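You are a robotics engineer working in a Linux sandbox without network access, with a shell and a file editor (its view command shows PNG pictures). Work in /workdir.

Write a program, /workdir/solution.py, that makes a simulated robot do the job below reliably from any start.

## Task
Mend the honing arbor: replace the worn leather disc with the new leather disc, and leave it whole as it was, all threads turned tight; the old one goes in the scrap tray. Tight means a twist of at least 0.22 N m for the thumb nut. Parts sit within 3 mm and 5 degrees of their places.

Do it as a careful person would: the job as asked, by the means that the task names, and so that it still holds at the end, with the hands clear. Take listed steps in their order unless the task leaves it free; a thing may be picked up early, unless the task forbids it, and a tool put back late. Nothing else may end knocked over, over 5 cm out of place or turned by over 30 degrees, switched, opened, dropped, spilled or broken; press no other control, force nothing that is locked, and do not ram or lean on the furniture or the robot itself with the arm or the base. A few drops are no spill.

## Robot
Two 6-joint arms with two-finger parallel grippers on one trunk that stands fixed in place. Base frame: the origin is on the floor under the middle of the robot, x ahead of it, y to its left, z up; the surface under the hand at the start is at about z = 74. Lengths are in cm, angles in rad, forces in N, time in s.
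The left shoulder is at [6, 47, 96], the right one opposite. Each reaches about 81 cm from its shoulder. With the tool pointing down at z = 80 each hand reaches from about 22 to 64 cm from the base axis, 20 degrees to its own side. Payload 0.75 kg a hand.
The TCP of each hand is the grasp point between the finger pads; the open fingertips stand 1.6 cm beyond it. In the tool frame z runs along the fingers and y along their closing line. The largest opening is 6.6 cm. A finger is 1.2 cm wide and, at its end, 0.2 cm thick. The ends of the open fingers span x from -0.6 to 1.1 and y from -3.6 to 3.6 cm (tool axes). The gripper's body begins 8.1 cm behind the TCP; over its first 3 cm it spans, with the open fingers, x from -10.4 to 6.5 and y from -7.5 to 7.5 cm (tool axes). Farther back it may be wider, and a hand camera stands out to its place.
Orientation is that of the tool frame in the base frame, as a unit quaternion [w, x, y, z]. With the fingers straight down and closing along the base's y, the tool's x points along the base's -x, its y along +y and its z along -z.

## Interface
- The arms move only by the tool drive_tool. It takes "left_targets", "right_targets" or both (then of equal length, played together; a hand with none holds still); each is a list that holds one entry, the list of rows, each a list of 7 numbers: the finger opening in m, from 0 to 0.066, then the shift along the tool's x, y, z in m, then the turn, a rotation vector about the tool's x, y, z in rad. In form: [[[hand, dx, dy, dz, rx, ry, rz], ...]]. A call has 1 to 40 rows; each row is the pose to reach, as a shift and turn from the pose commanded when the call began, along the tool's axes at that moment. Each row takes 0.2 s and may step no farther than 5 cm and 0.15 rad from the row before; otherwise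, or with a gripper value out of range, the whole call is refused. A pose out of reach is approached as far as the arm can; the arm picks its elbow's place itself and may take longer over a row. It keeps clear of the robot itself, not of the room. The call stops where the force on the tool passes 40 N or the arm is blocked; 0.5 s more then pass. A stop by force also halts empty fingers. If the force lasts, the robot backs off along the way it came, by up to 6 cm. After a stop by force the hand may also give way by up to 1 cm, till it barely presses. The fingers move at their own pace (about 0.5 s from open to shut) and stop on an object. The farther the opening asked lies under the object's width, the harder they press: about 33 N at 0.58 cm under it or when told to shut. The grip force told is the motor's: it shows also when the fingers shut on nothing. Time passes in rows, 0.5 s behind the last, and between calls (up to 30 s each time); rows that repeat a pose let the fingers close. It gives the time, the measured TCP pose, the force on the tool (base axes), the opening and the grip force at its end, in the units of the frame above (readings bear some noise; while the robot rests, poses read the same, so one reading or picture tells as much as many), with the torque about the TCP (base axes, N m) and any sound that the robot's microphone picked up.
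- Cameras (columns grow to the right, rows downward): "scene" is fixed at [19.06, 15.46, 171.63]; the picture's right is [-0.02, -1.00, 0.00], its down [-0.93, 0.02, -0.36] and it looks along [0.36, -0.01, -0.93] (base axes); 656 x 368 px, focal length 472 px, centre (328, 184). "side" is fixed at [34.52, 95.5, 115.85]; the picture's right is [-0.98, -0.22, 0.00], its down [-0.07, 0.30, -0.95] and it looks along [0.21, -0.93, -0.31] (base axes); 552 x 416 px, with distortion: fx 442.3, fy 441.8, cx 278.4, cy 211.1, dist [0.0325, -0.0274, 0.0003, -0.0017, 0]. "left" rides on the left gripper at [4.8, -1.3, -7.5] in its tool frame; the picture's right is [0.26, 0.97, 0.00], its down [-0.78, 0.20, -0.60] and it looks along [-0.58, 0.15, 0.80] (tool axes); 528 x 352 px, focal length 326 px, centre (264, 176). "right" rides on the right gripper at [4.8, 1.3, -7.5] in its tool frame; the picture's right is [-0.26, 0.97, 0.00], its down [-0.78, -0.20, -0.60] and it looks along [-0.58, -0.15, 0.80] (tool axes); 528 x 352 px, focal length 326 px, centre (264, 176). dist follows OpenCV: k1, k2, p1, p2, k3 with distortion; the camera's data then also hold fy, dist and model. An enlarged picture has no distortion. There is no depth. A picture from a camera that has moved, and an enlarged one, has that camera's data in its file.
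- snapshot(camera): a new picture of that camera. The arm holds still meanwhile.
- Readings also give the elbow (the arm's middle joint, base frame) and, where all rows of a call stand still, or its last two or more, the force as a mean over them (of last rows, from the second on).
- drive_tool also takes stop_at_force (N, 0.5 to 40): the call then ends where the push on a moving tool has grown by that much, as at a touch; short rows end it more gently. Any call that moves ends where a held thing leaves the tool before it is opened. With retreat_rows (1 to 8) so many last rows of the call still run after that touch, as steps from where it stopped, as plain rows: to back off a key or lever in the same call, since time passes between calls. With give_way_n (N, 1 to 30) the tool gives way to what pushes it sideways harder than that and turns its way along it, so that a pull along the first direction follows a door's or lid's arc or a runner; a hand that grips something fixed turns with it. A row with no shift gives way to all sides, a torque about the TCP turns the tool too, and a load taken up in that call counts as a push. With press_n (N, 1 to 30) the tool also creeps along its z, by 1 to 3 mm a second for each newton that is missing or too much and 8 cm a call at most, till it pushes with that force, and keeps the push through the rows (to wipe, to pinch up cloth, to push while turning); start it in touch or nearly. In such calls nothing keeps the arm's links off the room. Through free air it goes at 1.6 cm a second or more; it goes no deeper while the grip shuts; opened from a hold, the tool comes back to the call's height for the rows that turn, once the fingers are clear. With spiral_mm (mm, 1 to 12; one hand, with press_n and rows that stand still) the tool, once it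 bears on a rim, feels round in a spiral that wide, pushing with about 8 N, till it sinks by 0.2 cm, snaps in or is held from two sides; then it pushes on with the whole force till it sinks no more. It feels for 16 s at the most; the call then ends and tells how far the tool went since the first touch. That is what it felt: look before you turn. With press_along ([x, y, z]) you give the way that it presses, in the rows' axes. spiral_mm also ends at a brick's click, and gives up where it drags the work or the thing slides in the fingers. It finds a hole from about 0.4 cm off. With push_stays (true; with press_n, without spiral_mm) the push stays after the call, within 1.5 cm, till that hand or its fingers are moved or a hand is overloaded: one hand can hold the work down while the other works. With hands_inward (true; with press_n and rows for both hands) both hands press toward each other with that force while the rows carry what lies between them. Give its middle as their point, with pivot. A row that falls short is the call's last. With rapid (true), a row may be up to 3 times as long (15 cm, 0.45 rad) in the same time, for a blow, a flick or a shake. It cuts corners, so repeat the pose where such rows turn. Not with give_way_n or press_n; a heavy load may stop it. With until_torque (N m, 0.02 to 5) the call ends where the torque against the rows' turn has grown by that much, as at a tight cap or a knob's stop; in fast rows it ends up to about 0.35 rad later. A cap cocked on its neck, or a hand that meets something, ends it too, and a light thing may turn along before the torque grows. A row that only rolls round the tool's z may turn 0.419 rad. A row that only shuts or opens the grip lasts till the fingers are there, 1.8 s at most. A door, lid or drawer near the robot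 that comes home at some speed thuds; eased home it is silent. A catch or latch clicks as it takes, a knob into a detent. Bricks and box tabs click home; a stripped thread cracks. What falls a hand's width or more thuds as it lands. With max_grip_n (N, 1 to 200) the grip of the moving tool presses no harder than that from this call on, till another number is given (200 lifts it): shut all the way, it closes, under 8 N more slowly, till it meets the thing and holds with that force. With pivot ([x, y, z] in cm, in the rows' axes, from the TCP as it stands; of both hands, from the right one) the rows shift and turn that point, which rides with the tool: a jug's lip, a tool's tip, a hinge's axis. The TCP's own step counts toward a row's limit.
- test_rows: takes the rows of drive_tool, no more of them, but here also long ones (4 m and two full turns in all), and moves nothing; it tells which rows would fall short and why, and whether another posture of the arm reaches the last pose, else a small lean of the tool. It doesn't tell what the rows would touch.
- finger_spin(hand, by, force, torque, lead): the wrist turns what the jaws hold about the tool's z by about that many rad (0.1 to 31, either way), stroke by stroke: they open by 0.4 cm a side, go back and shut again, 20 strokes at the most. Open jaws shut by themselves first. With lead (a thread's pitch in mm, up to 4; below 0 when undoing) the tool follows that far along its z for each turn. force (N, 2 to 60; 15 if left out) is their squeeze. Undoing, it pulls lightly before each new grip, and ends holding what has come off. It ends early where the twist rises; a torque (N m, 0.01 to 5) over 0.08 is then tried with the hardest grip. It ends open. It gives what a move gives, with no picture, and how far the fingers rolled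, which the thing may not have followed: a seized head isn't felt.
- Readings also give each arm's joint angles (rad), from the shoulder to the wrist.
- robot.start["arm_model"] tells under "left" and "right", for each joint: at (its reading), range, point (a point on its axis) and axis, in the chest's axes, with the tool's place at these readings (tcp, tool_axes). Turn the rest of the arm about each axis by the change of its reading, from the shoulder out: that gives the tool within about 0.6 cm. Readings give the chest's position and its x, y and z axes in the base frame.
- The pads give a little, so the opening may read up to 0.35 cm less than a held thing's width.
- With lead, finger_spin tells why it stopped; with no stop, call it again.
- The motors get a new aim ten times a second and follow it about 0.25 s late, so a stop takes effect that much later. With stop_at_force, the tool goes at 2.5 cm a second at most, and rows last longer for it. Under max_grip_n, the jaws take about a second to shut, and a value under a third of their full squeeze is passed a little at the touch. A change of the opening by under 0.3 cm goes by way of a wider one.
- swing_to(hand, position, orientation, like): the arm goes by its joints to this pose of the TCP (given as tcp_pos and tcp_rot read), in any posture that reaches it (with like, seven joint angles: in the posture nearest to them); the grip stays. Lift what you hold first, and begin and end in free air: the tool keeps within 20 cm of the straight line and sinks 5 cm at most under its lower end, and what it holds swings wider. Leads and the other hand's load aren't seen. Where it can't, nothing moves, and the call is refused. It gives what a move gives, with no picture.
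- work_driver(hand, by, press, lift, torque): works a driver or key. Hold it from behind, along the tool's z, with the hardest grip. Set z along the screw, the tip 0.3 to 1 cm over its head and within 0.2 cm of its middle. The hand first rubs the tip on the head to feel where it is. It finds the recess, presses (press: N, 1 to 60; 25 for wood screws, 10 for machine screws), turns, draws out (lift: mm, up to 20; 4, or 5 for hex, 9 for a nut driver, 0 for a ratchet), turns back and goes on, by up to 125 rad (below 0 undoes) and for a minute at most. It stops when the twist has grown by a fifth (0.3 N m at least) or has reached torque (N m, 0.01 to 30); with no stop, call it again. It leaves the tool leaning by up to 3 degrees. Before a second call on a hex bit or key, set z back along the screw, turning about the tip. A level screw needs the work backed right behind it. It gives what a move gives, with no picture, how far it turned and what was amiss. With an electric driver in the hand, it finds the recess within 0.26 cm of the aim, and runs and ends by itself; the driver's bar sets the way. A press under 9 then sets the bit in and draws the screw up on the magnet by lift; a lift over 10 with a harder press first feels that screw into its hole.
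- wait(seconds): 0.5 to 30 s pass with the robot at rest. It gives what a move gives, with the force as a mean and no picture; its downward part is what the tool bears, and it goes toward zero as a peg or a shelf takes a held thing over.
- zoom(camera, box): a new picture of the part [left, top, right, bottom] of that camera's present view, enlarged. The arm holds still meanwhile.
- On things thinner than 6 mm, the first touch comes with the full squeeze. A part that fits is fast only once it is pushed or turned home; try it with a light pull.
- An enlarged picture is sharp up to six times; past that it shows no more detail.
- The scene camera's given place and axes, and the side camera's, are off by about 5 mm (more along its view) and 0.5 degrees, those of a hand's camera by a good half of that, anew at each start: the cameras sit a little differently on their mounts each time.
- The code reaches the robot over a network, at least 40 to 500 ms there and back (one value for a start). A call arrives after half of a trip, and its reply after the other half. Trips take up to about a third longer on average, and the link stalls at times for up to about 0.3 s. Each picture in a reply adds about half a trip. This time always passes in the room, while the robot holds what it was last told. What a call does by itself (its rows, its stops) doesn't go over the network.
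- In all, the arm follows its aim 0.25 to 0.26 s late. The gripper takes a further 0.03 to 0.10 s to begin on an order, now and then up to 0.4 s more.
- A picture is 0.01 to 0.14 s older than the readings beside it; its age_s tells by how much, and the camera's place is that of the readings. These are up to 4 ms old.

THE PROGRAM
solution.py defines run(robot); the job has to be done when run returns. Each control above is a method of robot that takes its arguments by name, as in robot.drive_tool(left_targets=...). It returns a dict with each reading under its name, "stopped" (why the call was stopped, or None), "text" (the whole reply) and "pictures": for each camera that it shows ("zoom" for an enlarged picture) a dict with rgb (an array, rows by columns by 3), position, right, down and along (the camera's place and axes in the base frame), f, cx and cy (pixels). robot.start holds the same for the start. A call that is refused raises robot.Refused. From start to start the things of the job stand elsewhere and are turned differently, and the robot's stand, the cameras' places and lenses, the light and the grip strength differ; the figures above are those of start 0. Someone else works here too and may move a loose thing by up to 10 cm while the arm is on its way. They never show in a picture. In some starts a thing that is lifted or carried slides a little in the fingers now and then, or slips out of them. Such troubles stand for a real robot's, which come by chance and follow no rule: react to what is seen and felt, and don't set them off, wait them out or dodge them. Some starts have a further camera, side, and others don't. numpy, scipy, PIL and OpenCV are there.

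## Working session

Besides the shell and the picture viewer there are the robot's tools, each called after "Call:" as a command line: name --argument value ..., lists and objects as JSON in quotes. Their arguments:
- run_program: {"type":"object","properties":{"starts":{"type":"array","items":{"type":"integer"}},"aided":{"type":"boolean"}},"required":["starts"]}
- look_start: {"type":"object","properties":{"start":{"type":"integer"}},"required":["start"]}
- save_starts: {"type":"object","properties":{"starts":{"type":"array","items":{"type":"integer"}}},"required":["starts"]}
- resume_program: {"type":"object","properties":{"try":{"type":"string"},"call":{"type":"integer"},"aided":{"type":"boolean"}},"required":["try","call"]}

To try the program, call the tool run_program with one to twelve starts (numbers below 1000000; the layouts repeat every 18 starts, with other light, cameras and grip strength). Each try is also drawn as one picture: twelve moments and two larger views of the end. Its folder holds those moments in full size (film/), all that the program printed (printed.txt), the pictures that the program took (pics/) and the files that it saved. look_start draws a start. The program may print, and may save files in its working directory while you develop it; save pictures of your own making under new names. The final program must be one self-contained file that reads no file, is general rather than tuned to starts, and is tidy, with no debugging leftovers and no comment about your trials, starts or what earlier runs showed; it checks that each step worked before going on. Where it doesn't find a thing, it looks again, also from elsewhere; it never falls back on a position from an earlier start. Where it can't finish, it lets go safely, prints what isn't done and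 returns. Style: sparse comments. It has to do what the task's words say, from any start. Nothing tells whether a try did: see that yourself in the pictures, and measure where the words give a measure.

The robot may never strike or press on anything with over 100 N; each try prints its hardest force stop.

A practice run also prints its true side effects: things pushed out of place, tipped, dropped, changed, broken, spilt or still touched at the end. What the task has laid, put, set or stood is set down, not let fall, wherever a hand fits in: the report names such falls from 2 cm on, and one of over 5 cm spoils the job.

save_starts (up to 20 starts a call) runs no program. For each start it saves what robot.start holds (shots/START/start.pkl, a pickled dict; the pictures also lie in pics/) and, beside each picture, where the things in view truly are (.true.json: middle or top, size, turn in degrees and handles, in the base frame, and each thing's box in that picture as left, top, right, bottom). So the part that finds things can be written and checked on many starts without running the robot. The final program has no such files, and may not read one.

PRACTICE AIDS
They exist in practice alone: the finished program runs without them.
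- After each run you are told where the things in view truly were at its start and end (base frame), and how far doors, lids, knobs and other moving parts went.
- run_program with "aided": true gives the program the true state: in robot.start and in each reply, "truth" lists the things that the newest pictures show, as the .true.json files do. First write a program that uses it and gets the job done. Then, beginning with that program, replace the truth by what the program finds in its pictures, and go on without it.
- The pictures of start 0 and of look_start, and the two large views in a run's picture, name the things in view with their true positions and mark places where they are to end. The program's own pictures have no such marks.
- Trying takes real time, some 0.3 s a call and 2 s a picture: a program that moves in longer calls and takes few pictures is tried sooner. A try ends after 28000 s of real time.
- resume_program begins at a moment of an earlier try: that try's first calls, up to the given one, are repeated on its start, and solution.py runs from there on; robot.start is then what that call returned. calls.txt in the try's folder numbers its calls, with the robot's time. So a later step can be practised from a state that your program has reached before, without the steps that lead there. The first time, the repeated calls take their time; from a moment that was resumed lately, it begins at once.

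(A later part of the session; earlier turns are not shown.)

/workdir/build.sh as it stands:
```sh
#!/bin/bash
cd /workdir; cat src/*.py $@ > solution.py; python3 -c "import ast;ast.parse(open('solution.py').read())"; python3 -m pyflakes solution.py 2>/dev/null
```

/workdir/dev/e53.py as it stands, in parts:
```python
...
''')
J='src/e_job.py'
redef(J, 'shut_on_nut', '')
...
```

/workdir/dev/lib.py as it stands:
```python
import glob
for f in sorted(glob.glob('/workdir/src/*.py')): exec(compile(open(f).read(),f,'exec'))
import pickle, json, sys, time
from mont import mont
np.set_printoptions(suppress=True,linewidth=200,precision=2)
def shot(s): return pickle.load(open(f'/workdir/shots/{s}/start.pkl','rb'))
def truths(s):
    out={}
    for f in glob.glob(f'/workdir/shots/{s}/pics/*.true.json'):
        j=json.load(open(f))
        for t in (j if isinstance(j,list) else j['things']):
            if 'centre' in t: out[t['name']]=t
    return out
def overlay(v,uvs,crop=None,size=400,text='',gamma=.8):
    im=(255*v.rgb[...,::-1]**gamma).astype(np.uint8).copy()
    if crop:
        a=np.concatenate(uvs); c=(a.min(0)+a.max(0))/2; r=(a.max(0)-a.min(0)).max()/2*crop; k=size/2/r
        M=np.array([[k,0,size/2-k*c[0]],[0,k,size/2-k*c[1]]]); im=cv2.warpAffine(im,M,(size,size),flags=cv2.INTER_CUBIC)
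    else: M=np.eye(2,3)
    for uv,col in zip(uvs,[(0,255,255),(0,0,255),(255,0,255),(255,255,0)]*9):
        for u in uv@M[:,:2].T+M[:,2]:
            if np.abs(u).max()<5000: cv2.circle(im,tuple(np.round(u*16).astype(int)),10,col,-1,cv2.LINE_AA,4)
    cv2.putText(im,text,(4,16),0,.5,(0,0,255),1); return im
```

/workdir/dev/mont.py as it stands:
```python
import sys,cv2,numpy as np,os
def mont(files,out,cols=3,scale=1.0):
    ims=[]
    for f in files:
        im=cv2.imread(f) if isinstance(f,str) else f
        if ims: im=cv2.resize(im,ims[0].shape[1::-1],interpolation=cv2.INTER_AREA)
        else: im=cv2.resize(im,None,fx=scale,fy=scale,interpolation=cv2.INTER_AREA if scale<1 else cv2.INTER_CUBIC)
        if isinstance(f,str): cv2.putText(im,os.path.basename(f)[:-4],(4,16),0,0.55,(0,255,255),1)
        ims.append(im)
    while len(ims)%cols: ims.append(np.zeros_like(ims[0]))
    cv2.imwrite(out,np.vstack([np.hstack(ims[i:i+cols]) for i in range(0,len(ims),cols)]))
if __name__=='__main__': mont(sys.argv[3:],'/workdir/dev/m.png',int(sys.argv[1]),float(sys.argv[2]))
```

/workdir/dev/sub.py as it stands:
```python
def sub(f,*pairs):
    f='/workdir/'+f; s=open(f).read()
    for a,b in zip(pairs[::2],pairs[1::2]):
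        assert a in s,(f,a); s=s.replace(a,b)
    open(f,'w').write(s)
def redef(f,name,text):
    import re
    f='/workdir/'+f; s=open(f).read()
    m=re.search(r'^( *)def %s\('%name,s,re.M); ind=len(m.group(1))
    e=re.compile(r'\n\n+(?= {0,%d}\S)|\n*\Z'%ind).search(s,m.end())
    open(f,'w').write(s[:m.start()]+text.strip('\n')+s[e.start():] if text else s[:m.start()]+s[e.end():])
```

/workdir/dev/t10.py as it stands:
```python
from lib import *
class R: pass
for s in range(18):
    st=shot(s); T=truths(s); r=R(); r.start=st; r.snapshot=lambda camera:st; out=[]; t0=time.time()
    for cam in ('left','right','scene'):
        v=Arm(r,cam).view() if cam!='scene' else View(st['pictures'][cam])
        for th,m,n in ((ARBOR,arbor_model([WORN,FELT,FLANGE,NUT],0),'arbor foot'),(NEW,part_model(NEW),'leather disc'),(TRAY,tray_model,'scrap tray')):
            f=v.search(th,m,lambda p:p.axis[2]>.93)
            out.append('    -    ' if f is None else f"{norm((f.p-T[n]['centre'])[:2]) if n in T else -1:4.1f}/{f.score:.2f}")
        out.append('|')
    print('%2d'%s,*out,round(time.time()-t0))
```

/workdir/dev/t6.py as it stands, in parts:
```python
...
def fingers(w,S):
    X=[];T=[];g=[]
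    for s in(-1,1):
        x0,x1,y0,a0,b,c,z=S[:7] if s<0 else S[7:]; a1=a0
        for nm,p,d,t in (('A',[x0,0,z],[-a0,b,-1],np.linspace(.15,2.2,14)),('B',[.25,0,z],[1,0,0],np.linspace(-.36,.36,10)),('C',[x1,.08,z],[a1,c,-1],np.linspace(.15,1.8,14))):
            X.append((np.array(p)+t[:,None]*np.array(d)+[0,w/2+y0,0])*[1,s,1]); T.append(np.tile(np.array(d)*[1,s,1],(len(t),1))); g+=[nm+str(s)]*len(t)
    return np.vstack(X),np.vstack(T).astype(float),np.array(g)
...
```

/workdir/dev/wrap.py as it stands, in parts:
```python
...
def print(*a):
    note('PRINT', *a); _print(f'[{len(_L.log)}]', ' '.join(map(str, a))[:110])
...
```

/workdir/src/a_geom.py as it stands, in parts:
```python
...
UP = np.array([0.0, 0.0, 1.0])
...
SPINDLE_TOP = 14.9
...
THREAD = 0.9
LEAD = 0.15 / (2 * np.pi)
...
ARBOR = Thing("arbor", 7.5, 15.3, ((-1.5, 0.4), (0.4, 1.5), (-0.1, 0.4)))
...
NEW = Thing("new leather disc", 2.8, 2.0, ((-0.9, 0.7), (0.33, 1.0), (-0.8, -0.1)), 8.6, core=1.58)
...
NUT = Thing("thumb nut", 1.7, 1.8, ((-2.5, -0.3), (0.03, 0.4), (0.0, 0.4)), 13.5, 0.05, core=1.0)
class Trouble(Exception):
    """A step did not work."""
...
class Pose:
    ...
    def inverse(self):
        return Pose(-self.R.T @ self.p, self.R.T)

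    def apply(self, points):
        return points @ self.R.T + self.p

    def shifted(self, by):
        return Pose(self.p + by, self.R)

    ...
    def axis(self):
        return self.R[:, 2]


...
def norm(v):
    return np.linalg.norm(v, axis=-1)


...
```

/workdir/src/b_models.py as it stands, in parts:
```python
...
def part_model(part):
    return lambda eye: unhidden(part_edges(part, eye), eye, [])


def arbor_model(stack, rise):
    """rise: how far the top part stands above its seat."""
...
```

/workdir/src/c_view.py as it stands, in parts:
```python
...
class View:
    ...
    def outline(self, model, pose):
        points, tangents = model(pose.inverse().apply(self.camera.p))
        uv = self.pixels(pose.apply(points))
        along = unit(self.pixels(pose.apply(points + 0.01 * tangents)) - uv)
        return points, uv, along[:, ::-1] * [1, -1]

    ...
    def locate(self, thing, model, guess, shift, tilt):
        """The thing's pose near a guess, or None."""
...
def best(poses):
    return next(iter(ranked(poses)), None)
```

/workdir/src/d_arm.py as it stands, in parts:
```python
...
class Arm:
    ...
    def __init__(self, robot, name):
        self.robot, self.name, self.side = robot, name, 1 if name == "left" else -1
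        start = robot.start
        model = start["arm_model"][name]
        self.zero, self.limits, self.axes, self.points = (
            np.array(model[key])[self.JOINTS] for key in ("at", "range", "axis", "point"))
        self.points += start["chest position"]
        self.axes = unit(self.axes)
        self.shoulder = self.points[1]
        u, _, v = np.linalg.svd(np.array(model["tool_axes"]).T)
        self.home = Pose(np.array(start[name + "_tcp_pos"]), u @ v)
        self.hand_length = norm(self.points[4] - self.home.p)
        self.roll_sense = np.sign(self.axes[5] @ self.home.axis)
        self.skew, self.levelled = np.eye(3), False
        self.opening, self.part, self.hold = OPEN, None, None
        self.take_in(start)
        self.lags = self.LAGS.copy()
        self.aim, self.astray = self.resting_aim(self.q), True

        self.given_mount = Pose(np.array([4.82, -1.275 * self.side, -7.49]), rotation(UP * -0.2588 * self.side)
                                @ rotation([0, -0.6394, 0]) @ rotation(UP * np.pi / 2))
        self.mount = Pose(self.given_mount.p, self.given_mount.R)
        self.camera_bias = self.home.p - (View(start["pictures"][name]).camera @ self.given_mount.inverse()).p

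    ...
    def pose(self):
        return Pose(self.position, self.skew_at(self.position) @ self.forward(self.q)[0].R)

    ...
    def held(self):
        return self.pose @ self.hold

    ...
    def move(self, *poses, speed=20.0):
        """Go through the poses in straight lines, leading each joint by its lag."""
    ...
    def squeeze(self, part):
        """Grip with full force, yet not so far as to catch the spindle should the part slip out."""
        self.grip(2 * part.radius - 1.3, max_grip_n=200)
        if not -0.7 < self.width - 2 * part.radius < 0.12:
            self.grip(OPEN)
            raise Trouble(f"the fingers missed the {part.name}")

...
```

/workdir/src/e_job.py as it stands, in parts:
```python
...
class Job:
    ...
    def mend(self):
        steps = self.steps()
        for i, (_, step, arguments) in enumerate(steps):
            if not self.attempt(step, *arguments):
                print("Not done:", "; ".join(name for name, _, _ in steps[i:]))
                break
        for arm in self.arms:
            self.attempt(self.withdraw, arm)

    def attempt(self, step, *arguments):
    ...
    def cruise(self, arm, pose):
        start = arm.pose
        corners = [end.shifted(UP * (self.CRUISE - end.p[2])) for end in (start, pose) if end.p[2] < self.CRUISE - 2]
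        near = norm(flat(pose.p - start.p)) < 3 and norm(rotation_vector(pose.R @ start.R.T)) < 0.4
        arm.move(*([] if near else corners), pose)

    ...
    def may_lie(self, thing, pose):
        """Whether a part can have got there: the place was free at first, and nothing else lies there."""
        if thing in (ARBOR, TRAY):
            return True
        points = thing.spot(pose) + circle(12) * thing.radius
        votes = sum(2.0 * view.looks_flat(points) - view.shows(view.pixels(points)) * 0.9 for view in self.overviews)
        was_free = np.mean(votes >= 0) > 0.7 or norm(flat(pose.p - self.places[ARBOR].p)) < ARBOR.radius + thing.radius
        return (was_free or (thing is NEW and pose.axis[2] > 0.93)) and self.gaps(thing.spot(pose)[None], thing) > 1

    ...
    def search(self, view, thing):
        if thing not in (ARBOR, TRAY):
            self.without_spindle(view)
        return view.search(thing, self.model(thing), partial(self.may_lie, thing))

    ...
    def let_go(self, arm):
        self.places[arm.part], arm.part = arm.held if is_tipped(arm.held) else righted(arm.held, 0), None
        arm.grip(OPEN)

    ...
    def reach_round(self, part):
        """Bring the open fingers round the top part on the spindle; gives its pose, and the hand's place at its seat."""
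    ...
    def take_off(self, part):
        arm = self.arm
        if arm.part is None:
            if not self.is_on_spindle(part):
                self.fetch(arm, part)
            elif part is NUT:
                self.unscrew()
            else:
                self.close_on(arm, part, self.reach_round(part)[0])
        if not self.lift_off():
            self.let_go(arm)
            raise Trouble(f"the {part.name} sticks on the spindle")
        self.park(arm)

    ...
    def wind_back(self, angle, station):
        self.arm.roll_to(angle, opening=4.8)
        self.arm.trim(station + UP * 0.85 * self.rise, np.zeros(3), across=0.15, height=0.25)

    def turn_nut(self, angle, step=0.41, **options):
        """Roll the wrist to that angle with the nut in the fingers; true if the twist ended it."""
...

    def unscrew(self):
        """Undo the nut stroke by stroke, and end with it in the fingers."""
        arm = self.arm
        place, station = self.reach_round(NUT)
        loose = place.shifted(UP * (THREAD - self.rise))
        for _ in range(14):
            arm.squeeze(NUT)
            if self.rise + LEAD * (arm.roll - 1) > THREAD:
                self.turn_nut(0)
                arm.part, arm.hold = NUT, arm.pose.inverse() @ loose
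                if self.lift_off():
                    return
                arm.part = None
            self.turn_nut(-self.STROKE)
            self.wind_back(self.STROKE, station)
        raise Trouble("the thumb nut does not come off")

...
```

```bash
cd /workdir/dev; cat > e54.py <<'EOF'
from sub import *
J='src/e_job.py'
redef(J,'unscrew','''
    def unscrew(self):
        """Undo the nut stroke by stroke, a little past the end of its thread, and keep it in the fingers."""
        arm = self.arm
        place, station = self.reach_round(NUT)
        loose = place.shifted(UP * (THREAD - self.rise))
        arm.squeeze(NUT)
        while self.rise + LEAD * (arm.roll - 1) < THREAD:
            self.turn_nut(-self.STROKE)
            self.wind_back(self.STROKE, station)
            arm.squeeze(NUT)
        self.turn_nut(0)
        arm.part, arm.hold = NUT, arm.pose.inverse() @ loose
''')
redef(J,'lift_off','''
    def lift_off(self, part):
        """Draw the held part up off the spindle; if the arbor comes along, go back down and let go."""
        arm, arbor, start = self.arm, self.places[ARBOR], self.arm.pose
        below = [other for other in self.stack if other is not part]
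        to_top = arbor.apply(UP * SPINDLE_TOP) - arm.held.p
        if norm(to_top[:2]) < 1.5 and to_top[2] > -0.8:
            arm.move(start.shifted(UP * (to_top[2] + 1.7)), speed=4)
            view, model = arm.view(), arbor_model(below, 0.0)
            seen = best(view.locate(ARBOR, model, arbor.shifted(UP * z), [0.7, 0.7, 2], 0.03) for z in (0, 1))
            if arm.held.p[2] < (seen or arbor).p[2] + SPINDLE_TOP:
                arm.move(start, speed=4)
                self.let_go(arm)
                raise Trouble(f"the {part.name} does not come off the spindle")
        self.stack, self.rise = below, 0.0
''')
sub(J,'''        if not self.lift_off():
            self.let_go(arm)
            raise Trouble(f"the {part.name} sticks on the spindle")
''','''        self.lift_off(part)
''', 'if end.p[2] < self.CRUISE - 2]', 'if end.p[2] < self.CRUISE - 1.5]')
EOF
python3 e54.py; sed -i 's/for s in range(18)/for s in range(int(sys.argv[1]),int(sys.argv[2]))/' t10.py; (python3 t10.py 200 230 > o1.txt & python3 t10.py 230 260 > o2.txt; wait); cat o1.txt o2.txt | cut -c1-36,68-
```

```text
200  0.7/0.90  1.2/0.99     -     |   1.4/0.97  1.2/0.99  0.9/0.90 | 7
201     -      2.3/0.99     -     |   0.8/0.95  0.9/1.00  1.4/0.97 | 7
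202     -      1.1/0.99     -     |   0.5/0.94  0.7/1.00     -     | 7
203  0.9/0.85     -         -     |   0.2/0.91  0.4/0.99  2.2/0.74 | 9
204  1.4/0.78  2.4/0.87     -     |   0.5/0.92  0.3/1.00  2.0/0.98 | 8
205     -      3.8/1.00     -     |   0.8/0.92  0.7/0.97  0.8/0.98 | 7
206     -      2.8/1.00     -     |   1.2/0.92  1.1/1.00  2.0/0.96 | 7
207  0.7/0.79     -         -     |   1.8/0.97  2.4/0.99  1.8/0.90 | 7
208     -      1.3/0.99     -     |   0.3/0.93  0.4/0.99  0.7/0.94 | 6
209  1.0/0.79  1.9/0.99     -     |   1.4/0.88  1.0/1.00  2.9/0.92 | 8
210     -         -         -     |   0.9/0.92  0.6/1.00  0.4/0.85 | 8
211     -      2.2/0.99     -     |      -      0.2/1.00  0.6/1.00 | 7
212     -      2.0/0.95     -     |      -      0.5/0.91  0.5/1.00 | 7
213  0.7/0.75  1.0/0.97     -     |   0.5/0.93  0.6/1.00  0.6/1.00 | 7
214     -      1.4/0.91     -     |   1.5/0.90  1.5/0.84  1.9/0.82 | 9
215  0.2/0.84  0.4/1.00     -     |   0.4/0.96  0.8/0.98  0.1/0.90 | 7
216     -      1.4/1.00     -     |   1.2/0.90  1.3/1.00  1.0/0.98 | 7
217     -         -         -     |   1.3/0.95 32.0/0.78  1.6/0.80 | 8
218  0.6/0.89  1.0/0.99     -     |   1.3/0.99  1.2/1.00  0.9/0.99 | 6
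219  0.8/0.87     -         -     |   0.9/0.88  0.9/0.98  1.6/0.97 | 7
220     -      1.1/0.99     -     |   0.6/0.94  1.0/0.97  0.6/0.88 | 6
221     -      3.3/0.94     -     |   0.6/0.90 21.3/0.76  0.3/0.98 | 6
222     -      1.8/0.98     -     |   0.9/0.92  0.8/1.00  1.4/0.96 | 8
223  1.6/0.84  3.0/1.00     -     |   0.2/0.89  0.4/1.00  0.5/1.00 | 7
224     -      3.1/1.00     -     |   1.5/0.88  1.5/1.00  2.8/0.86 | 8
225  0.5/0.73     -         -     |   1.7/0.92  1.8/0.97  2.8/0.93 | 7
226  0.9/0.87  1.2/1.00     -     |   0.9/0.96  1.2/1.00  0.9/0.95 | 7
227  1.2/0.96  2.4/1.00     -     |   1.1/0.96  0.8/1.00  1.3/0.81 | 7
228     -      1.9/0.98     -     |   1.6/0.83  1.9/0.96  1.9/0.98 | 8
229     -      1.9/0.99     -     |   1.4/0.89  0.8/1.00  1.0/0.79 | 7
230     -      1.9/0.99     -     |   1.0/0.81  1.0/0.77  0.9/0.87 | 8
231     -      0.9/0.97     -     |   0.5/0.95     -      0.8/0.82 | 8
232     -      1.5/0.94     -     |   1.1/0.95  1.0/0.94     -     | 7
233     -      0.6/1.00     -     |   0.7/0.96  2.0/0.98  0.5/0.96 | 7
234     -      1.2/1.00     -     |   0.6/0.89     -      0.6/0.97 | 6
235     -      2.5/1.00     -     |   0.8/0.87  1.0/0.80  0.7/0.92 | 7
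236     -         -         -     |   0.7/0.99  0.9/1.00 -1.0/1.00 | 6
237  0.8/0.74  2.0/0.99     -     |   0.1/0.91  0.2/1.00     -     | 8
238  0.8/0.85  1.6/0.99     -     |   0.1/0.96  0.4/1.00  0.2/0.94 | 6
239  0.8/0.77     -         -     |   0.7/0.93  2.5/0.97  0.8/0.98 | 6
240     -      1.9/0.98     -     |   0.8/0.91  0.8/0.98  0.9/0.99 | 6
241     -         -         -     |   0.3/0.90  0.6/0.97     -     | 8
242     -      3.0/1.00     -     |   0.4/0.97     -      0.1/0.79 | 9
243     -         -         -     |   0.7/0.90  0.7/0.83  1.9/0.89 | 8
244  0.7/0.80  1.0/1.00     -     |   0.2/0.93  0.2/0.99  1.1/0.95 | 7
245  1.2/0.87  1.9/0.90     -     |   1.3/0.94  1.4/1.00  1.4/0.85 | 7
246     -         -         -     |   1.8/0.90  1.9/0.97     -     | 9
247     -      2.2/0.99     -     |   0.4/0.89  0.3/0.99  0.3/0.94 | 8
248  1.3/0.94     -         -     |   0.3/0.93  1.0/1.00  0.7/0.97 | 7
249     -      0.7/0.97     -     |   0.4/0.94  0.7/1.00  3.8/0.77 | 7
250  1.1/0.81     -         -     |   0.7/0.93  0.7/1.00  0.8/0.90 | 7
251  0.4/0.74  0.6/1.00     -     |   1.2/0.91  4.3/1.00  1.5/0.97 | 6
252     -      1.5/0.92     -     |      -      1.3/0.99  1.1/0.99 | 5
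253     -      2.3/0.99     -     |   0.3/0.88  0.4/0.85  0.3/0.91 | 7
254     -         -         -     |   0.3/0.96  0.2/0.99  0.9/0.83 | 7
255     -      1.6/0.99     -     |   0.6/0.95  0.6/0.98  0.9/1.00 | 7
256     -      0.9/0.99     -     |   1.3/0.98  2.7/1.00  1.3/0.99 | 6
257     -      3.0/0.84     -     |   0.4/0.92  0.1/1.00     -     | 8
258     -      2.2/1.00     -     |   0.3/0.79  1.6/0.95  1.1/0.91 | 8
259     -      2.6/1.00     -     |   1.1/0.93  0.9/1.00  1.1/0.99 | 5
```

```bash
cd /workdir/dev; cat > t45.py <<'EOF'
from lib import *
ims=[]
for s in (211,212,252,202,232,237,241,246,257,217,221,234):
    st=shot(s); v=View(st['pictures']['scene']); uv=[]
    if s in (217,221): uv=[v.outline(part_model(NEW),v.search(NEW,part_model(NEW),lambda p:p.axis[2]>.93))[1]]
    im=overlay(v,uv)[20:330,130:530].copy(); cv2.putText(im,str(s),(4,16),0,.5,(0,0,255),1); ims.append(im)
mont(ims,'m.png',4,1)
EOF
python3 t45.py
```

```text
(no output)
```

View /workdir/dev/m.png

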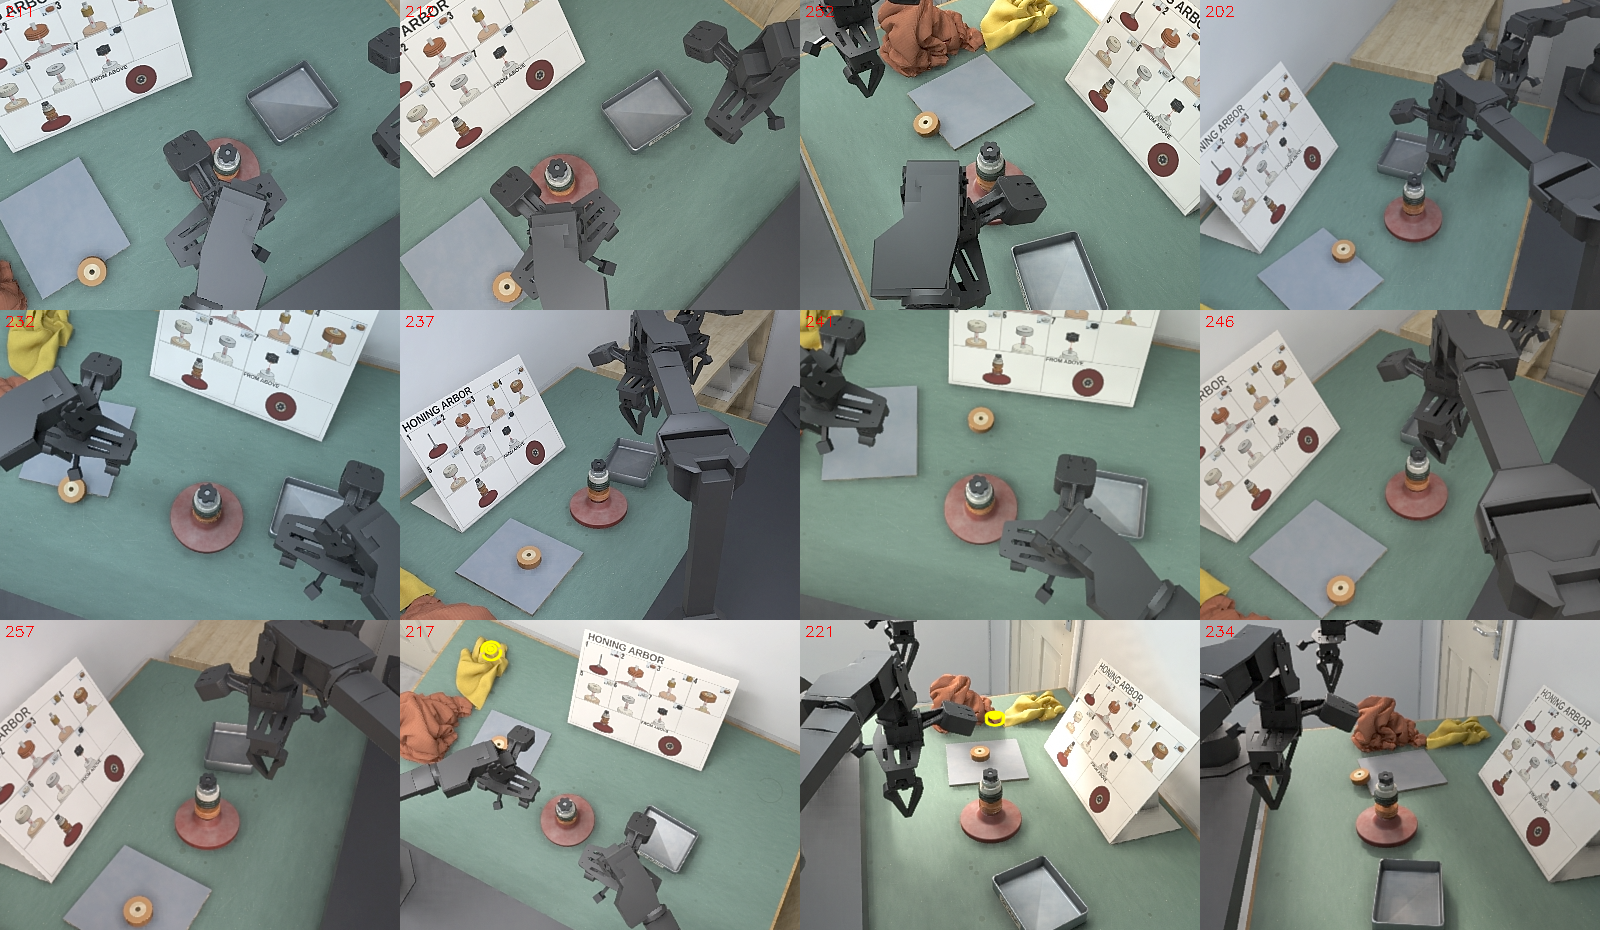

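```bash
cd /workdir/dev; cat > e55.py <<'EOF'
from sub import *
J='src/e_job.py'
sub(J,'''            self.attempt(self.withdraw, arm)
''','''            if not self.attempt(self.withdraw, arm):
                print(f"Not done: clear the {arm.name} hand")
''', 'np.mean(votes >= 0) > 0.7', 'np.mean(votes >= 0) > 0.55')
EOF
python3 e55.py; cd ..; ./build.sh dev/wrap.py dev/x2.py
```

```text
(no output)
```

Call:
run_program --starts '[146,147,149,153,154,155,158,159]' --aided true

```text
start 146: the program ran to its end; ended at 848 s after 341 calls; force stops 0; side effects: hone nut on the floor; picture: runs/023_start146/film.png
truly, at the start (base frame, cm): arbor foot middle [44.7, 21.6, 81.5], turned -89.0 degrees; reeded disc middle [44.7, 21.6, 80.1], turned -89.0 degrees; brass spacer middle [44.7, 21.6, 81.8], turned -89.0 degrees; leather disc middle [59.1, 15.9, 75.0], turned 6.0 degrees; felt disc middle [44.7, 21.6, 85.5], turned -89.0 degrees; flange middle [44.7, 21.6, 86.9], turned -89.0 degrees; thumb nut middle [44.7, 21.6, 88.4], turned -89.0 degrees; worn leather disc middle [44.7, 21.6, 83.6], turned -89.0 degrees; scrap tray top [55.1, -3.4, 74.4], turned -121.0 degrees; scrap tray middle [55.1, -3.4, 75.7], turned -121.0 degrees
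truly, at the end (base frame, cm): arbor foot middle [44.7, 21.6, 81.5], turned -89.0 degrees; reeded disc middle [44.7, 21.6, 80.1], turned -89.0 degrees; brass spacer middle [44.7, 21.6, 81.8], turned -89.0 degrees; leather disc middle [59.1, 15.9, 75.0], turned 6.0 degrees; felt disc middle [44.7, 21.6, 85.5], turned -89.0 degrees; flange middle [44.7, 21.6, 86.9], turned -89.0 degrees; thumb nut middle [-58.8, 173.2, 1.8], turned 95.0 degrees; worn leather disc middle [44.7, 21.6, 83.6], turned -89.0 degrees; scrap tray top [55.1, -3.4, 74.4], turned -121.0 degrees; disc board middle [59.9, 42.0, 74.4], turned -84.0 degrees; orange t-shirt middle [54.1, 67.7, 78.3], its own corners (two of the hem, then the upper outer ends) [[55.0, 58.3, 74.4], [52.4, 68.7, 74.2], [66.9, 59.7, 75.1], [47.5, 61.2, 74.1]], the middle of its top edge [57.4, 78.7, 74.4], 12% lying open
[56] Trouble: injected drop
[114] Trouble: the thumb nut is not to be found
[171] Trouble: the thumb nut is not to be found
[228] Trouble: the thumb nut is not to be found
[283] Trouble: the thumb nut is not to be found
[340] Trouble: the thumb nut is not to be found
[340] Not done: take off the thumb nut; take off the flange; take off the felt disc; take off the worn leather disc;
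real 1112 cpu 106 sim 847.7

start 147: the program ran to its end; ended at 354 s after 181 calls; force stops 0; side effects: none; picture: runs/023_start147/film.png
truly, at the start (base frame, cm): arbor foot middle [45.6, 11.4, 81.5], turned -89.0 degrees; reeded disc middle [45.6, 11.4, 80.1], turned -89.0 degrees; brass spacer middle [45.6, 11.4, 81.8], turned -89.0 degrees; leather disc middle [49.6, 35.2, 75.9], turned -143.0 degrees; felt disc middle [45.6, 11.4, 85.5], turned -89.0 degrees; flange middle [45.6, 11.4, 86.9], turned -89.0 degrees; thumb nut middle [45.6, 11.4, 88.4], turned -89.0 degrees; worn leather disc middle [45.6, 11.4, 83.6], turned -89.0 degrees; scrap tray top [46.9, -7.9, 74.4], turned -77.0 degrees; scrap tray middle [46.9, -7.9, 75.7], turned -77.0 degrees; disc board middle [51.2, 36.6, 74.4], turned -89.0 degrees
truly, at the end (base frame, cm): arbor foot middle [45.6, 11.4, 81.5], turned -89.0 degrees; reeded disc middle [45.6, 11.4, 80.1], turned -89.0 degrees; brass spacer middle [45.6, 11.4, 81.8], turned -89.0 degrees; leather disc middle [49.6, 35.2, 75.9], turned -143.0 degrees; felt disc middle [45.6, 11.4, 85.5], turned -89.0 degrees; flange middle [39.9, 53.0, 75.9], turned -111.0 degrees; thumb nut middle [33.7, 30.6, 74.9], turned -28.0 degrees; worn leather disc middle [45.6, 11.4, 83.6], turned -89.0 degrees; scrap tray top [46.9, -7.9, 74.4], turned -77.0 degrees; disc board middle [51.2, 36.6, 74.4], turned -89.0 degrees; orange t-shirt middle [49.1, 62.7, 78.3], its own corners (two of the hem, then the upper outer ends) [[50.0, 53.3, 74.4], [47.4, 63.7, 74.2], [61.9, 54.7, 75.1], [42.5, 56.2, 74.1]], the middle of its top edge [52.4, 73.7, 74.4], 12% lying open
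[57] Trouble: injected drop
[123] Trouble: injected drop
[139] Trouble: the fingers missed the flange
[151] Trouble: the flange is not between the fingers
[159] Trouble: the flange is not between the fingers
[172] Trouble: the fingers missed the flange
[180] Trouble: the fingers missed the flange
[180] Not done: take off the flange; take off the felt disc; take off the worn leather disc; put on the new leather 
real 596 cpu 26 sim 353.9

start 149: the program ran to its end; ended at 822 s after 414 calls; force stops 0; side effects: none; picture: runs/023_start149/film.png
truly, at the start (base frame, cm): arbor foot middle [46.9, 15.9, 81.5], turned -104.0 degrees; reeded disc middle [46.9, 15.9, 80.1], turned -104.0 degrees; brass spacer middle [46.9, 15.9, 81.8], turned -104.0 degrees; leather disc middle [50.5, 42.3, 75.9], turned 42.0 degrees; felt disc middle [46.9, 15.9, 85.5], turned -104.0 degrees; flange middle [46.9, 15.9, 86.9], turned -104.0 degrees; thumb nut middle [46.9, 15.9, 88.4], turned -104.0 degrees; worn leather disc middle [46.9, 15.9, 83.6], turned -104.0 degrees; scrap tray top [50.1, -9.4, 74.4], turned -77.0 degrees; scrap tray middle [50.1, -9.4, 75.7], turned -77.0 degrees
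truly, at the end (base frame, cm): arbor foot middle [46.9, 15.9, 81.5], turned -104.0 degrees; reeded disc middle [46.9, 15.9, 80.1], turned -105.0 degrees; brass spacer middle [46.9, 15.9, 81.8], turned -105.0 degrees; leather disc middle [46.9, 15.9, 83.6], turned 69.0 degrees; felt disc middle [46.9, 15.9, 85.5], turned -104.0 degrees; flange middle [46.9, 15.9, 86.9], turned 129.0 degrees; thumb nut middle [46.9, 15.9, 88.4], turned -7.0 degrees; worn leather disc middle [50.1, -9.3, 75.4], turned -125.0 degrees; scrap tray top [50.1, -9.4, 74.4], turned -77.0 degrees; disc board middle [51.5, 40.3, 74.4], turned -97.0 degrees; orange t-shirt middle [49.1, 67.7, 78.3], its own corners (two of the hem, then the upper outer ends) [[50.0, 58.3, 74.4], [47.4, 68.7, 74.2], [61.9, 59.7, 75.1], [42.5, 61.2, 74.1]], the middle of its top edge [52.4, 78.7, 74.4], 12% lying open
[55] Trouble: injected drop
[131] Trouble: injected drop
[152] Trouble: the left arm stopped in row 10 (left hand): the held thing left the tool; the commanded pose is now t
[191] Trouble: injected drop
[225] Trouble: injected drop
real 1362 cpu 35 sim 822.1

start 153: the program ran to its end; ended at 851 s after 425 calls; force stops 0; side effects: none; picture: runs/023_start153/film.png
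truly, at the start (base frame, cm): arbor foot middle [47.4, 4.5, 81.5], turned -60.0 degrees; reeded disc middle [47.4, 4.5, 80.1], turned -60.0 degrees; brass spacer middle [47.4, 4.5, 81.8], turned -60.0 degrees; leather disc middle [47.5, 35.6, 75.9], turned 117.0 degrees; felt disc middle [47.4, 4.5, 85.5], turned -60.0 degrees; flange middle [47.4, 4.5, 86.9], turned -60.0 degrees; thumb nut middle [47.4, 4.5, 88.4], turned -60.0 degrees; worn leather disc middle [47.4, 4.5, 83.6], turned -60.0 degrees; scrap tray top [54.4, -18.7, 74.4], turned -83.0 degrees; scrap tray middle [54.4, -18.7, 75.7], turned -83.0 degrees; disc board middle [56.5, 31.0, 74.4], turned -90.0 degrees
truly, at the end (base frame, cm): arbor foot middle [47.3, 4.7, 81.5], turned -60.0 degrees; reeded disc middle [47.3, 4.7, 80.1], turned -60.0 degrees; brass spacer middle [47.3, 4.7, 81.8], turned -60.0 degrees; leather disc middle [47.3, 4.7, 83.6], turned 58.0 degrees; felt disc middle [47.3, 4.7, 85.5], turned -147.0 degrees; flange middle [47.3, 4.7, 86.9], turned 26.0 degrees; thumb nut middle [47.3, 4.7, 88.4], turned 113.0 degrees; worn leather disc middle [54.5, -18.7, 75.4], turned -87.0 degrees; scrap tray top [54.4, -18.7, 74.4], turned -83.0 degrees; orange t-shirt middle [54.1, 57.7, 78.3], its own corners (two of the hem, then the upper outer ends) [[55.0, 48.3, 74.4], [52.4, 58.7, 74.2], [66.9, 49.7, 75.1], [47.5, 51.2, 74.1]], the middle of its top edge [57.4, 68.7, 74.4], 12% lying open; disc board middle [56.5, 31.0, 74.4], turned -90.0 degrees; scrap tray middle [54.4, -18.7, 75.7], turned -83.0 degrees
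[61] Trouble: injected drop
[82] Trouble: injected drop
[139] Trouble: injected drop
[174] Trouble: injected drop
[208] Trouble: injected drop
real 1495 cpu 29 sim 850.8

start 154: the program ran to its end; ended at 1004 s after 479 calls; force stops 0; side effects: none; picture: runs/023_start154/film.png
truly, at the start (base frame, cm): arbor foot middle [46.8, 7.4, 81.5], turned -43.0 degrees; reeded disc middle [46.8, 7.4, 80.1], turned -43.0 degrees; brass spacer middle [46.8, 7.4, 81.8], turned -43.0 degrees; leather disc middle [51.5, 22.8, 75.0], turned -102.0 degrees; felt disc middle [46.8, 7.4, 85.5], turned -43.0 degrees; flange middle [46.8, 7.4, 86.9], turned -43.0 degrees; thumb nut middle [46.8, 7.4, 88.4], turned -43.0 degrees; worn leather disc middle [46.8, 7.4, 83.6], turned -43.0 degrees; scrap tray top [55.5, -13.5, 74.4], turned -95.0 degrees; scrap tray middle [55.5, -13.5, 75.7], turned -95.0 degrees
truly, at the end (base frame, cm): arbor foot middle [46.6, 7.3, 81.5], turned -45.0 degrees; reeded disc middle [46.6, 7.3, 80.1], turned -45.0 degrees; brass spacer middle [46.6, 7.3, 81.8], turned -45.0 degrees; leather disc middle [46.6, 7.4, 83.6], turned -90.0 degrees; felt disc middle [46.6, 7.4, 85.5], turned -108.0 degrees; flange middle [46.6, 7.3, 86.9], turned -71.0 degrees; thumb nut middle [46.6, 7.3, 88.4], turned 152.0 degrees; worn leather disc middle [55.7, -13.8, 75.4], turned 126.0 degrees; scrap tray top [55.5, -13.5, 74.4], turned -95.0 degrees; disc board middle [56.7, 37.2, 74.4], turned -80.0 degrees; orange t-shirt middle [54.1, 62.7, 78.3], its own corners (two of the hem, then the upper outer ends) [[55.0, 53.3, 74.4], [52.4, 63.7, 74.2], [66.9, 54.7, 75.1], [47.5, 56.2, 74.1]], the middle of its top edge [57.4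, 73.7, 74.4], 12% lying open
[59] Trouble: injected drop
[78] Trouble: injected drop
[165] Trouble: injected drop
[200] Trouble: injected drop
[258] Trouble: injected drop
real 1663 cpu 42 sim 1004.0

start 155: the program ran to its end; ended at 921 s after 491 calls; force stops 0; side effects: none; picture: runs/023_start155/film.png
truly, at the start (base frame, cm): arbor foot middle [57.1, 18.8, 81.5], turned -53.0 degrees; reeded disc middle [57.1, 18.8, 80.1], turned -53.0 degrees; brass spacer middle [57.1, 18.8, 81.8], turned -53.0 degrees; leather disc middle [42.2, 48.6, 75.9], turned 64.0 degrees; felt disc middle [57.1, 18.8, 85.5], turned -53.0 degrees; flange middle [57.1, 18.8, 86.9], turned -53.0 degrees; thumb nut middle [57.1, 18.8, 88.4], turned -53.0 degrees; worn leather disc middle [57.1, 18.8, 83.6], turned -53.0 degrees; scrap tray top [49.2, -2.5, 74.4], turned -92.0 degrees; scrap tray middle [49.2, -2.5, 75.7], turned -92.0 degrees
truly, at the end (base frame, cm): arbor foot middle [57.1, 18.8, 81.5], turned -53.0 degrees; reeded disc middle [57.1, 18.8, 80.1], turned -53.0 degrees; brass spacer middle [57.1, 18.8, 81.8], turned -53.0 degrees; leather disc middle [57.1, 18.8, 83.6], turned 37.0 degrees; felt disc middle [57.1, 18.8, 85.5], turned -46.0 degrees; flange middle [57.1, 18.8, 86.9], turned 12.0 degrees; thumb nut middle [57.1, 18.8, 88.4], turned -124.0 degrees; worn leather disc middle [49.0, -2.4, 75.4], turned -103.0 degrees; scrap tray top [49.2, -2.5, 74.4], turned -92.0 degrees; disc board middle [51.4, 46.6, 74.4], turned -90.0 degrees
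[62] Trouble: injected drop
[81] Trouble: injected drop
[158] Trouble: injected drop
[191] Trouble: injected drop
[230] Trouble: injected drop
[318] Trouble: the felt disc is not in its place
real 1632 cpu 41 sim 921.1

start 158: the program ran to its end; ended at 814 s after 437 calls; force stops 0; side effects: none; picture: runs/023_start158/film.png
truly, at the start (base frame, cm): arbor foot middle [51.3, 11.5, 81.5], turned -126.0 degrees; reeded disc middle [51.3, 11.5, 80.1], turned -126.0 degrees; brass spacer middle [51.3, 11.5, 81.8], turned -126.0 degrees; leather disc middle [44.4, 32.8, 75.9], turned 21.0 degrees; felt disc middle [51.3, 11.5, 85.5], turned -126.0 degrees; flange middle [51.3, 11.5, 86.9], turned -126.0 degrees; thumb nut middle [51.3, 11.5, 88.4], turned -126.0 degrees; worn leather disc middle [51.3, 11.5, 83.6], turned -126.0 degrees; scrap tray top [50.8, -13.1, 74.4], turned -101.0 degrees; scrap tray middle [50.8, -13.1, 75.7], turned -101.0 degrees
truly, at the end (base frame, cm): arbor foot middle [51.3, 11.6, 81.5], turned -126.0 degrees; reeded disc middle [51.3, 11.6, 80.1], turned -126.0 degrees; brass spacer middle [51.3, 11.6, 81.8], turned -126.0 degrees; leather disc middle [51.3, 11.6, 83.6], turned -24.0 degrees; felt disc middle [51.3, 11.6, 85.5], turned 141.0 degrees; flange middle [51.3, 11.6, 86.9], turned -24.0 degrees; thumb nut middle [51.3, 11.6, 88.4], turned 48.0 degrees; worn leather disc middle [50.7, -13.3, 75.4], turned -17.0 degrees; scrap tray top [50.8, -13.1, 74.4], turned -101.0 degrees; disc board middle [52.3, 35.7, 74.4], turned -96.0 degrees; orange t-shirt middle [49.1, 62.7, 78.3], its own corners (two of the hem, then the upper outer ends) [[50.0, 53.3, 74.4], [47.4, 63.7, 74.2], [61.9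, 54.7, 75.1], [42.5, 56.2, 74.1]], the middle of its top edge [52.4, 73.7, 74.4], 12% lying open; scrap tray middle [50.8, -13.1, 75.7], turned -101.0 degrees
[61] Trouble: injected drop
[121] Trouble: injected drop
[155] Trouble: injected drop
[220] Trouble: injected drop
real 1314 cpu 37 sim 813.7

start 159: the program ran to its end; ended at 571 s after 258 calls; force stops 0; side effects: hone nut is still touched; picture: runs/023_start159/film.png
truly, at the start (base frame, cm): arbor foot middle [49.7, 11.8, 81.5], turned -79.0 degrees; reeded disc middle [49.7, 11.8, 80.1], turned -79.0 degrees; brass spacer middle [49.7, 11.8, 81.8], turned -79.0 degrees; leather disc middle [48.2, 32.1, 75.7], turned -101.0 degrees; felt disc middle [49.7, 11.8, 85.5], turned -79.0 degrees; flange middle [49.7, 11.8, 86.9], turned -79.0 degrees; thumb nut middle [49.7, 11.8, 88.4], turned -79.0 degrees; worn leather disc middle [49.7, 11.8, 83.6], turned -79.0 degrees; scrap tray top [54.6, -8.2, 74.4], turned -96.0 degrees; scrap tray middle [54.6, -8.2, 75.7], turned -96.0 degrees
truly, at the end (base frame, cm): arbor foot middle [49.7, 11.8, 81.5], turned -79.0 degrees; reeded disc middle [49.7, 11.8, 80.1], turned -79.0 degrees; brass spacer middle [49.7, 11.8, 81.8], turned -79.0 degrees; leather disc middle [48.2, 32.1, 75.7], turned -101.0 degrees; felt disc middle [49.7, 11.8, 85.5], turned -79.0 degrees; flange middle [49.7, 11.8, 86.9], turned -79.0 degrees; thumb nut middle [18.1, 28.1, 75.7], turned 94.0 degrees; worn leather disc middle [49.7, 11.8, 83.6], turned -79.0 degrees; scrap tray top [54.6, -8.2, 74.4], turned -96.0 degrees; disc board middle [58.6, 43.4, 74.4], turned -86.0 degrees; orange t-shirt middle [54.1, 67.7, 78.3], its own corners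 (two of the hem, then the upper outer ends) [[55.0, 58.3, 74.4], [52.4, 68.7, 74.2], [66.9, 59.7, 75.1], [47.5, 61.2, 74.1]], the middle of its top edge [57.4, 78.7, 74.4], 12% lying open
[57] Trouble: injected drop
[76] Trouble: injected drop
[123] Trouble: the thumb nut is not to be found
[167] Trouble: the thumb nut is not to be found
[213] Trouble: the thumb nut is not to be found
[257] Trouble: the thumb nut is not to be found
[257] Not done: take off the thumb nut; take off the flange; take off the felt disc; take off the worn leather disc;
real 934 cpu 68 sim 570.8
```

```bash
cd /workdir; ./nt 023_start147 122 181 'nudge|withdraw|search.*None|trim' 170; cd dev; python3 show.py 023_start147 128 181 flange 3
```

```text
[122 243s] grip 0.000 0.020
[123 243s] DROP flange edge [36. 40.25 0. ] | true [36.3, 41.5, 75.9] y-22 t90
[123 243s] PRINT Trouble: injected drop
[123 243s] == take_off flange
[124 244s] grip 6.600 6.600
[125 248s] move l [40.5 5. 93.3] err [-0.07 -0.04 0.04] lean 0 q [-0.03 1.48 0.17]
[126 248s] loc arbor [45.8 11.05 73.79] tilt [0.1 -0.8] s 0.64 | true [45.6, 11.4, 81.5] y-89 t0
[126 248s] loc arbor [45.8 11.04 73.79] tilt [0.1 -0.8] s 0.72 | true [45.6, 11.4, 81.5] y-89 t0
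[126 248s] loc arbor [45.78 11.05 73.79] tilt [0.1 -0.8] s 1.00 | true [45.6, 11.4, 81.5] y-89 t0
[126 248s] on_spindle flange False 0.000
[126 248s] == pick_up left flange
[126 248s] grasps 69 l(0.00 0.0)0.0 l(0.00 -0.5)0.3
[127 253s] move l [33.9 40.7 81. ] err [0.16 0.02 0.23] lean 0 q [-0.06 0.62 0.07]
[128 253s] recognise flange None | true [36.3, 41.5, 75.9] y-22 t90
[131 259s] move l [25.1 30.9 103. ] err [-0.08 -0.07 0.25] lean 1 q [-0.03 1.43 0.04]
[132 259s] search flange [35.87 40.39 76.69] tilt [23.1 52.4] s 0.87 | true [36.3, 41.5, 75.9] y-22 t90
[132 259s] grasps 71 l(-0.70 -0.5)5.1 l(-0.70 -1.0)5.3
[133 265s] move l [35.2 38.9 82.8] err [0.06 -0.18 0.16] lean 40 q [-0.86 1.02 -0.63]
[134 265s] recognise flange [36.3 41.2 76.93] tilt [-24.3 -51.9] s 0.81 | true [36.3, 41.5, 75.9] y-22 t90
[135 269s] move l [35.7 39.9 77.6] err [0.08 -0.21 0.05] lean 40 q [-1. 0.89 -0.47]
[137 270s] loc flange [36.32 41.39 76.45] tilt [-24.3 -51.9] s 0.67 | true [36.3, 41.5, 75.9] y-22 t90
[138 272s] grip 2.500 2.520
[139 273s] grip 6.600 6.620
[139 273s] PRINT Trouble: the fingers missed the flange
[139 273s] == take_off flange
[140 279s] move l [40.4 4.9 93.3] err [0.02 -0.01 0.04] lean 0 q [-0.03 1.47 0.16]
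[141 279s] loc arbor [45.78 11.06 73.78] tilt [-0.4 -0.9] s 0.58 | true [45.6, 11.4, 81.5] y-89 t0
[141 279s] loc arbor [45.8 11.07 73.79] tilt [0.2 -0.8] s 0.73 | true [45.6, 11.4, 81.5] y-89 t0
[141 279s] loc arbor [45.79 11.07 73.79] tilt [0.2 -0.8] s 1.00 | true [45.6, 11.4, 81.5] y-89 t0
[141 279s] on_spindle flange False 0.000
[141 279s] == pick_up left flange
[141 279s] grasps 71 l(-0.70 -0.5)5.1 l(-0.70 -1.0)5.3
[142 284s] move l [35.1 38.7 83.1] err [0.09 -0.14 0.14] lean 40 q [-0.87 1.01 -0.63]
[143 284s] recognise flange [39.58 42.82 75.9 ] tilt [54.1 -1.9] s 0.69 | true [39.9, 53.0, 75.9] y-111 t90
[143 284s] grasps 24 l(-0.70 0.0)4.0 l(-0.70 -0.5)4.3
[144 291s] move l [42.3 42.7 82.2] err [0.17 0.05 -0.04] lean 40 q [0.02 1.64 0.08]
[145 291s] recognise flange [40.37 44.05 75.7 ] tilt [-56.2 2. ] s 0.64 | true [39.9, 53.0, 75.9] y-111 t90
[145 291s] grasps 28 l(-0.70 0.0)7.0 l(-0.70 -0.5)7.3
[146 293s] move l [42. 44. 81.9] err [0.21 0.01 0.01] lean 40 q [0. 1.62 0.06]
[147 293s] recognise flange [41.37 44.09 76.22] tilt [-56.3 2. ] s 0.68 | true [39.9, 53.0, 75.9] y-111 t90
[147 293s] grasps 28 l(-0.70 0.0)7.1 l(-0.70 -0.5)7.4
[148 295s] move l [43. 44. 82.4] err [0.08 -0.02 0.05] lean 40 q [-0. 1.66 0.06]
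[149 295s] recognise flange [41.53 44.03 76.68] tilt [-55.7 2. ] s 0.69 | true [39.9, 53.0, 75.9] y-111 t90
[150 298s] move l [41.9 44. 77.5] err [0.18 0.04 0.09] lean 40 q [0. 1.53 0.06]
[151 298s] loc flange None | true [39.9, 53.0, 75.9] y-111 t90
[151 298s] PRINT Trouble: the flange is not between the fingers
[151 298s] == take_off flange
[152 303s] move l [40.4 5. 93.3] err [0.14 -0.04 -0.17] lean 0 q [-0.04 1.48 0.16]
[153 303s] loc arbor [45.79 11.05 73.78] tilt [-0.3 -0.8] s 0.58 | true [45.6, 11.4, 81.5] y-89 t0
[153 303s] loc arbor [45.8 11.06 73.78] tilt [0.2 -0.8] s 0.72 | true [45.6, 11.4, 81.5] y-89 t0
[153 303s] loc arbor [45.8 11.06 73.78] tilt [0.2 -0.8] s 1.00 | true [45.6, 11.4, 81.5] y-89 t0
[153 303s] on_spindle flange False 0.000
[153 303s] == pick_up left flange
[153 303s] grasps 35 l(-0.70 0.0)7.2 l(-0.70 -0.5)7.5
[154 308s] move l [43.2 44. 82.9] err [0.16 -0.02 0.09] lean 40 q [0. 1.68 0.05]
[155 308s] recognise flange [41.65 43.92 77.06] tilt [-55.7 2. ] s 0.68 | true [39.9, 53.0, 75.9] y-111 t90
[156 311s] move l [42. 43.9 77.9] err [0.2 -0.03 0.18] lean 40 q [0. 1.54 0.06]
[159 314s] loc flange None | true [39.9, 53.0, 75.9] y-111 t90
[159 314s] PRINT Trouble: the flange is not between the fingers
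[159 314s] == take_off flange
[160 319s] move l [40.5 4.9 93.3] err [0.05 -0.05 -0.22] lean 0 q [-0.04 1.48 0.16]
[161 319s] loc arbor [45.82 11.05 73.78] tilt [0.1 -0.7] s 0.63 | true [45.6, 11.4, 81.5] y-89 t0
[161 319s] loc arbor [45.83 11.06 73.78] tilt [0.1 -0.8] s 0.72 | true [45.6, 11.4, 81.5] y-89 t0
[161 319s] loc arbor [45.82 11.05 73.78] tilt [0.1 -0.8] s 1.00 | true [45.6, 11.4, 81.5] y-89 t0
[161 319s] on_spindle flange False 0.000
[161 319s] == pick_up left flange
[161 319s] grasps 39 l(-0.70 0.0)7.4 l(-0.70 -0.5)7.7
[162 323s] move l [43.3 43.9 83.3] err [0.08 0.04 0.2 ] lean 40 q [0. 1.69 0.05]
[163 323s] recognise flange [40.67 41.56 77.35] tilt [-55.7 1.9] s 0.64 | true [39.9, 53.0, 75.9] y-111 t90
[163 323s] grasps 35 l(-0.70 0.0)7.2 l(-0.70 -0.5)7.5
[164 325s] move l [42.3 41.5 83.6] err [0.26 0.04 0.08] lean 40 q [0.03 1.67 0.1 ]
[165 325s] recognise flange [41.7 43.28 77.74] tilt [-56.3 1.8] s 0.69 | true [39.9, 53.0, 75.9] y-111 t90
[165 325s] grasps 35 l(-0.70 0.0)6.8 l(-0.70 -0.5)7.0
[166 328s] move l [43.4 43.2 84. ] err [0.1 -0.03 0.18] lean 40 q [0.01 1.7 0.07]
[167 328s] recognise flange [41.89 43.55 78.2 ] tilt [-55.8 2. ] s 0.67 | true [39.9, 53.0, 75.9] y-111 t90
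[168 331s] move l [42.3 43.5 79. ] err [0.28 0.01 0.29] lean 39 q [0.01 1.57 0.06]
[170 332s] loc flange [41.95 43.34 78.24] tilt [-55.8 2.1] s 0.50 | true [39.9, 53.0, 75.9] y-111 t90
[171 334s] grip 2.500 2.550
[172 335s] grip 6.600 6.580
[172 335s] PRINT Trouble: the fingers missed the flange
[172 335s] == take_off flange
[173 340s] move l [40.5 4.9 93.3] err [-0.03 -0.07 -0.04] lean 0 q [-0.04 1.48 0.16]
[174 340s] loc arbor [45.81 11.05 73.78] tilt [-0.4 -0.9] s 0.60 | true [45.6, 11.4, 81.5] y-89 t0
[174 340s] loc arbor [45.83 11.05 73.78] tilt [0.1 -0.8] s 0.72 | true [45.6, 11.4, 81.5] y-89 t0
[174 340s] loc arbor [45.82 11.05 73.78] tilt [0.1 -0.8] s 0.99 | true [45.6, 11.4, 81.5] y-89 t0
[174 340s] on_spindle flange False 0.000
[174 340s] == pick_up left flange
[174 340s] grasps 39 l(-0.70 0.0)7.6 l(-0.70 -0.5)7.9
[175 344s] move l [43.6 43.5 84.4] err [0.13 -0. 0.05] lean 40 q [0.01 1.72 0.06]
[176 344s] recognise flange [42.02 43.56 78.64] tilt [-55.7 1.8] s 0.67 | true [39.9, 53.0, 75.9] y-111 t90
[177 347s] move l [42.4 43.5 79.5] err [0.17 0.04 0.09] lean 40 q [0.01 1.58 0.06]
[178 347s] loc flange [42.08 43.28 78.66] tilt [-55.7 2. ] s 0.51 | true [39.9, 53.0, 75.9] y-111 t90
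[179 349s] grip 2.500 2.450
[180 350s] grip 6.600 6.580
[180 350s] PRINT Trouble: the fingers missed the flange
[180 350s] PRINT Not done: take off the flange; take off the felt; take off the worn; put on the new leather disc; put on the felt disc; put on the flange; put on the nut
[181 354s] move l [29.9 39.6 103. ] err [0.03 0.04 0.28] lean 0 q [-0.04 1.44 0.04]
17
```

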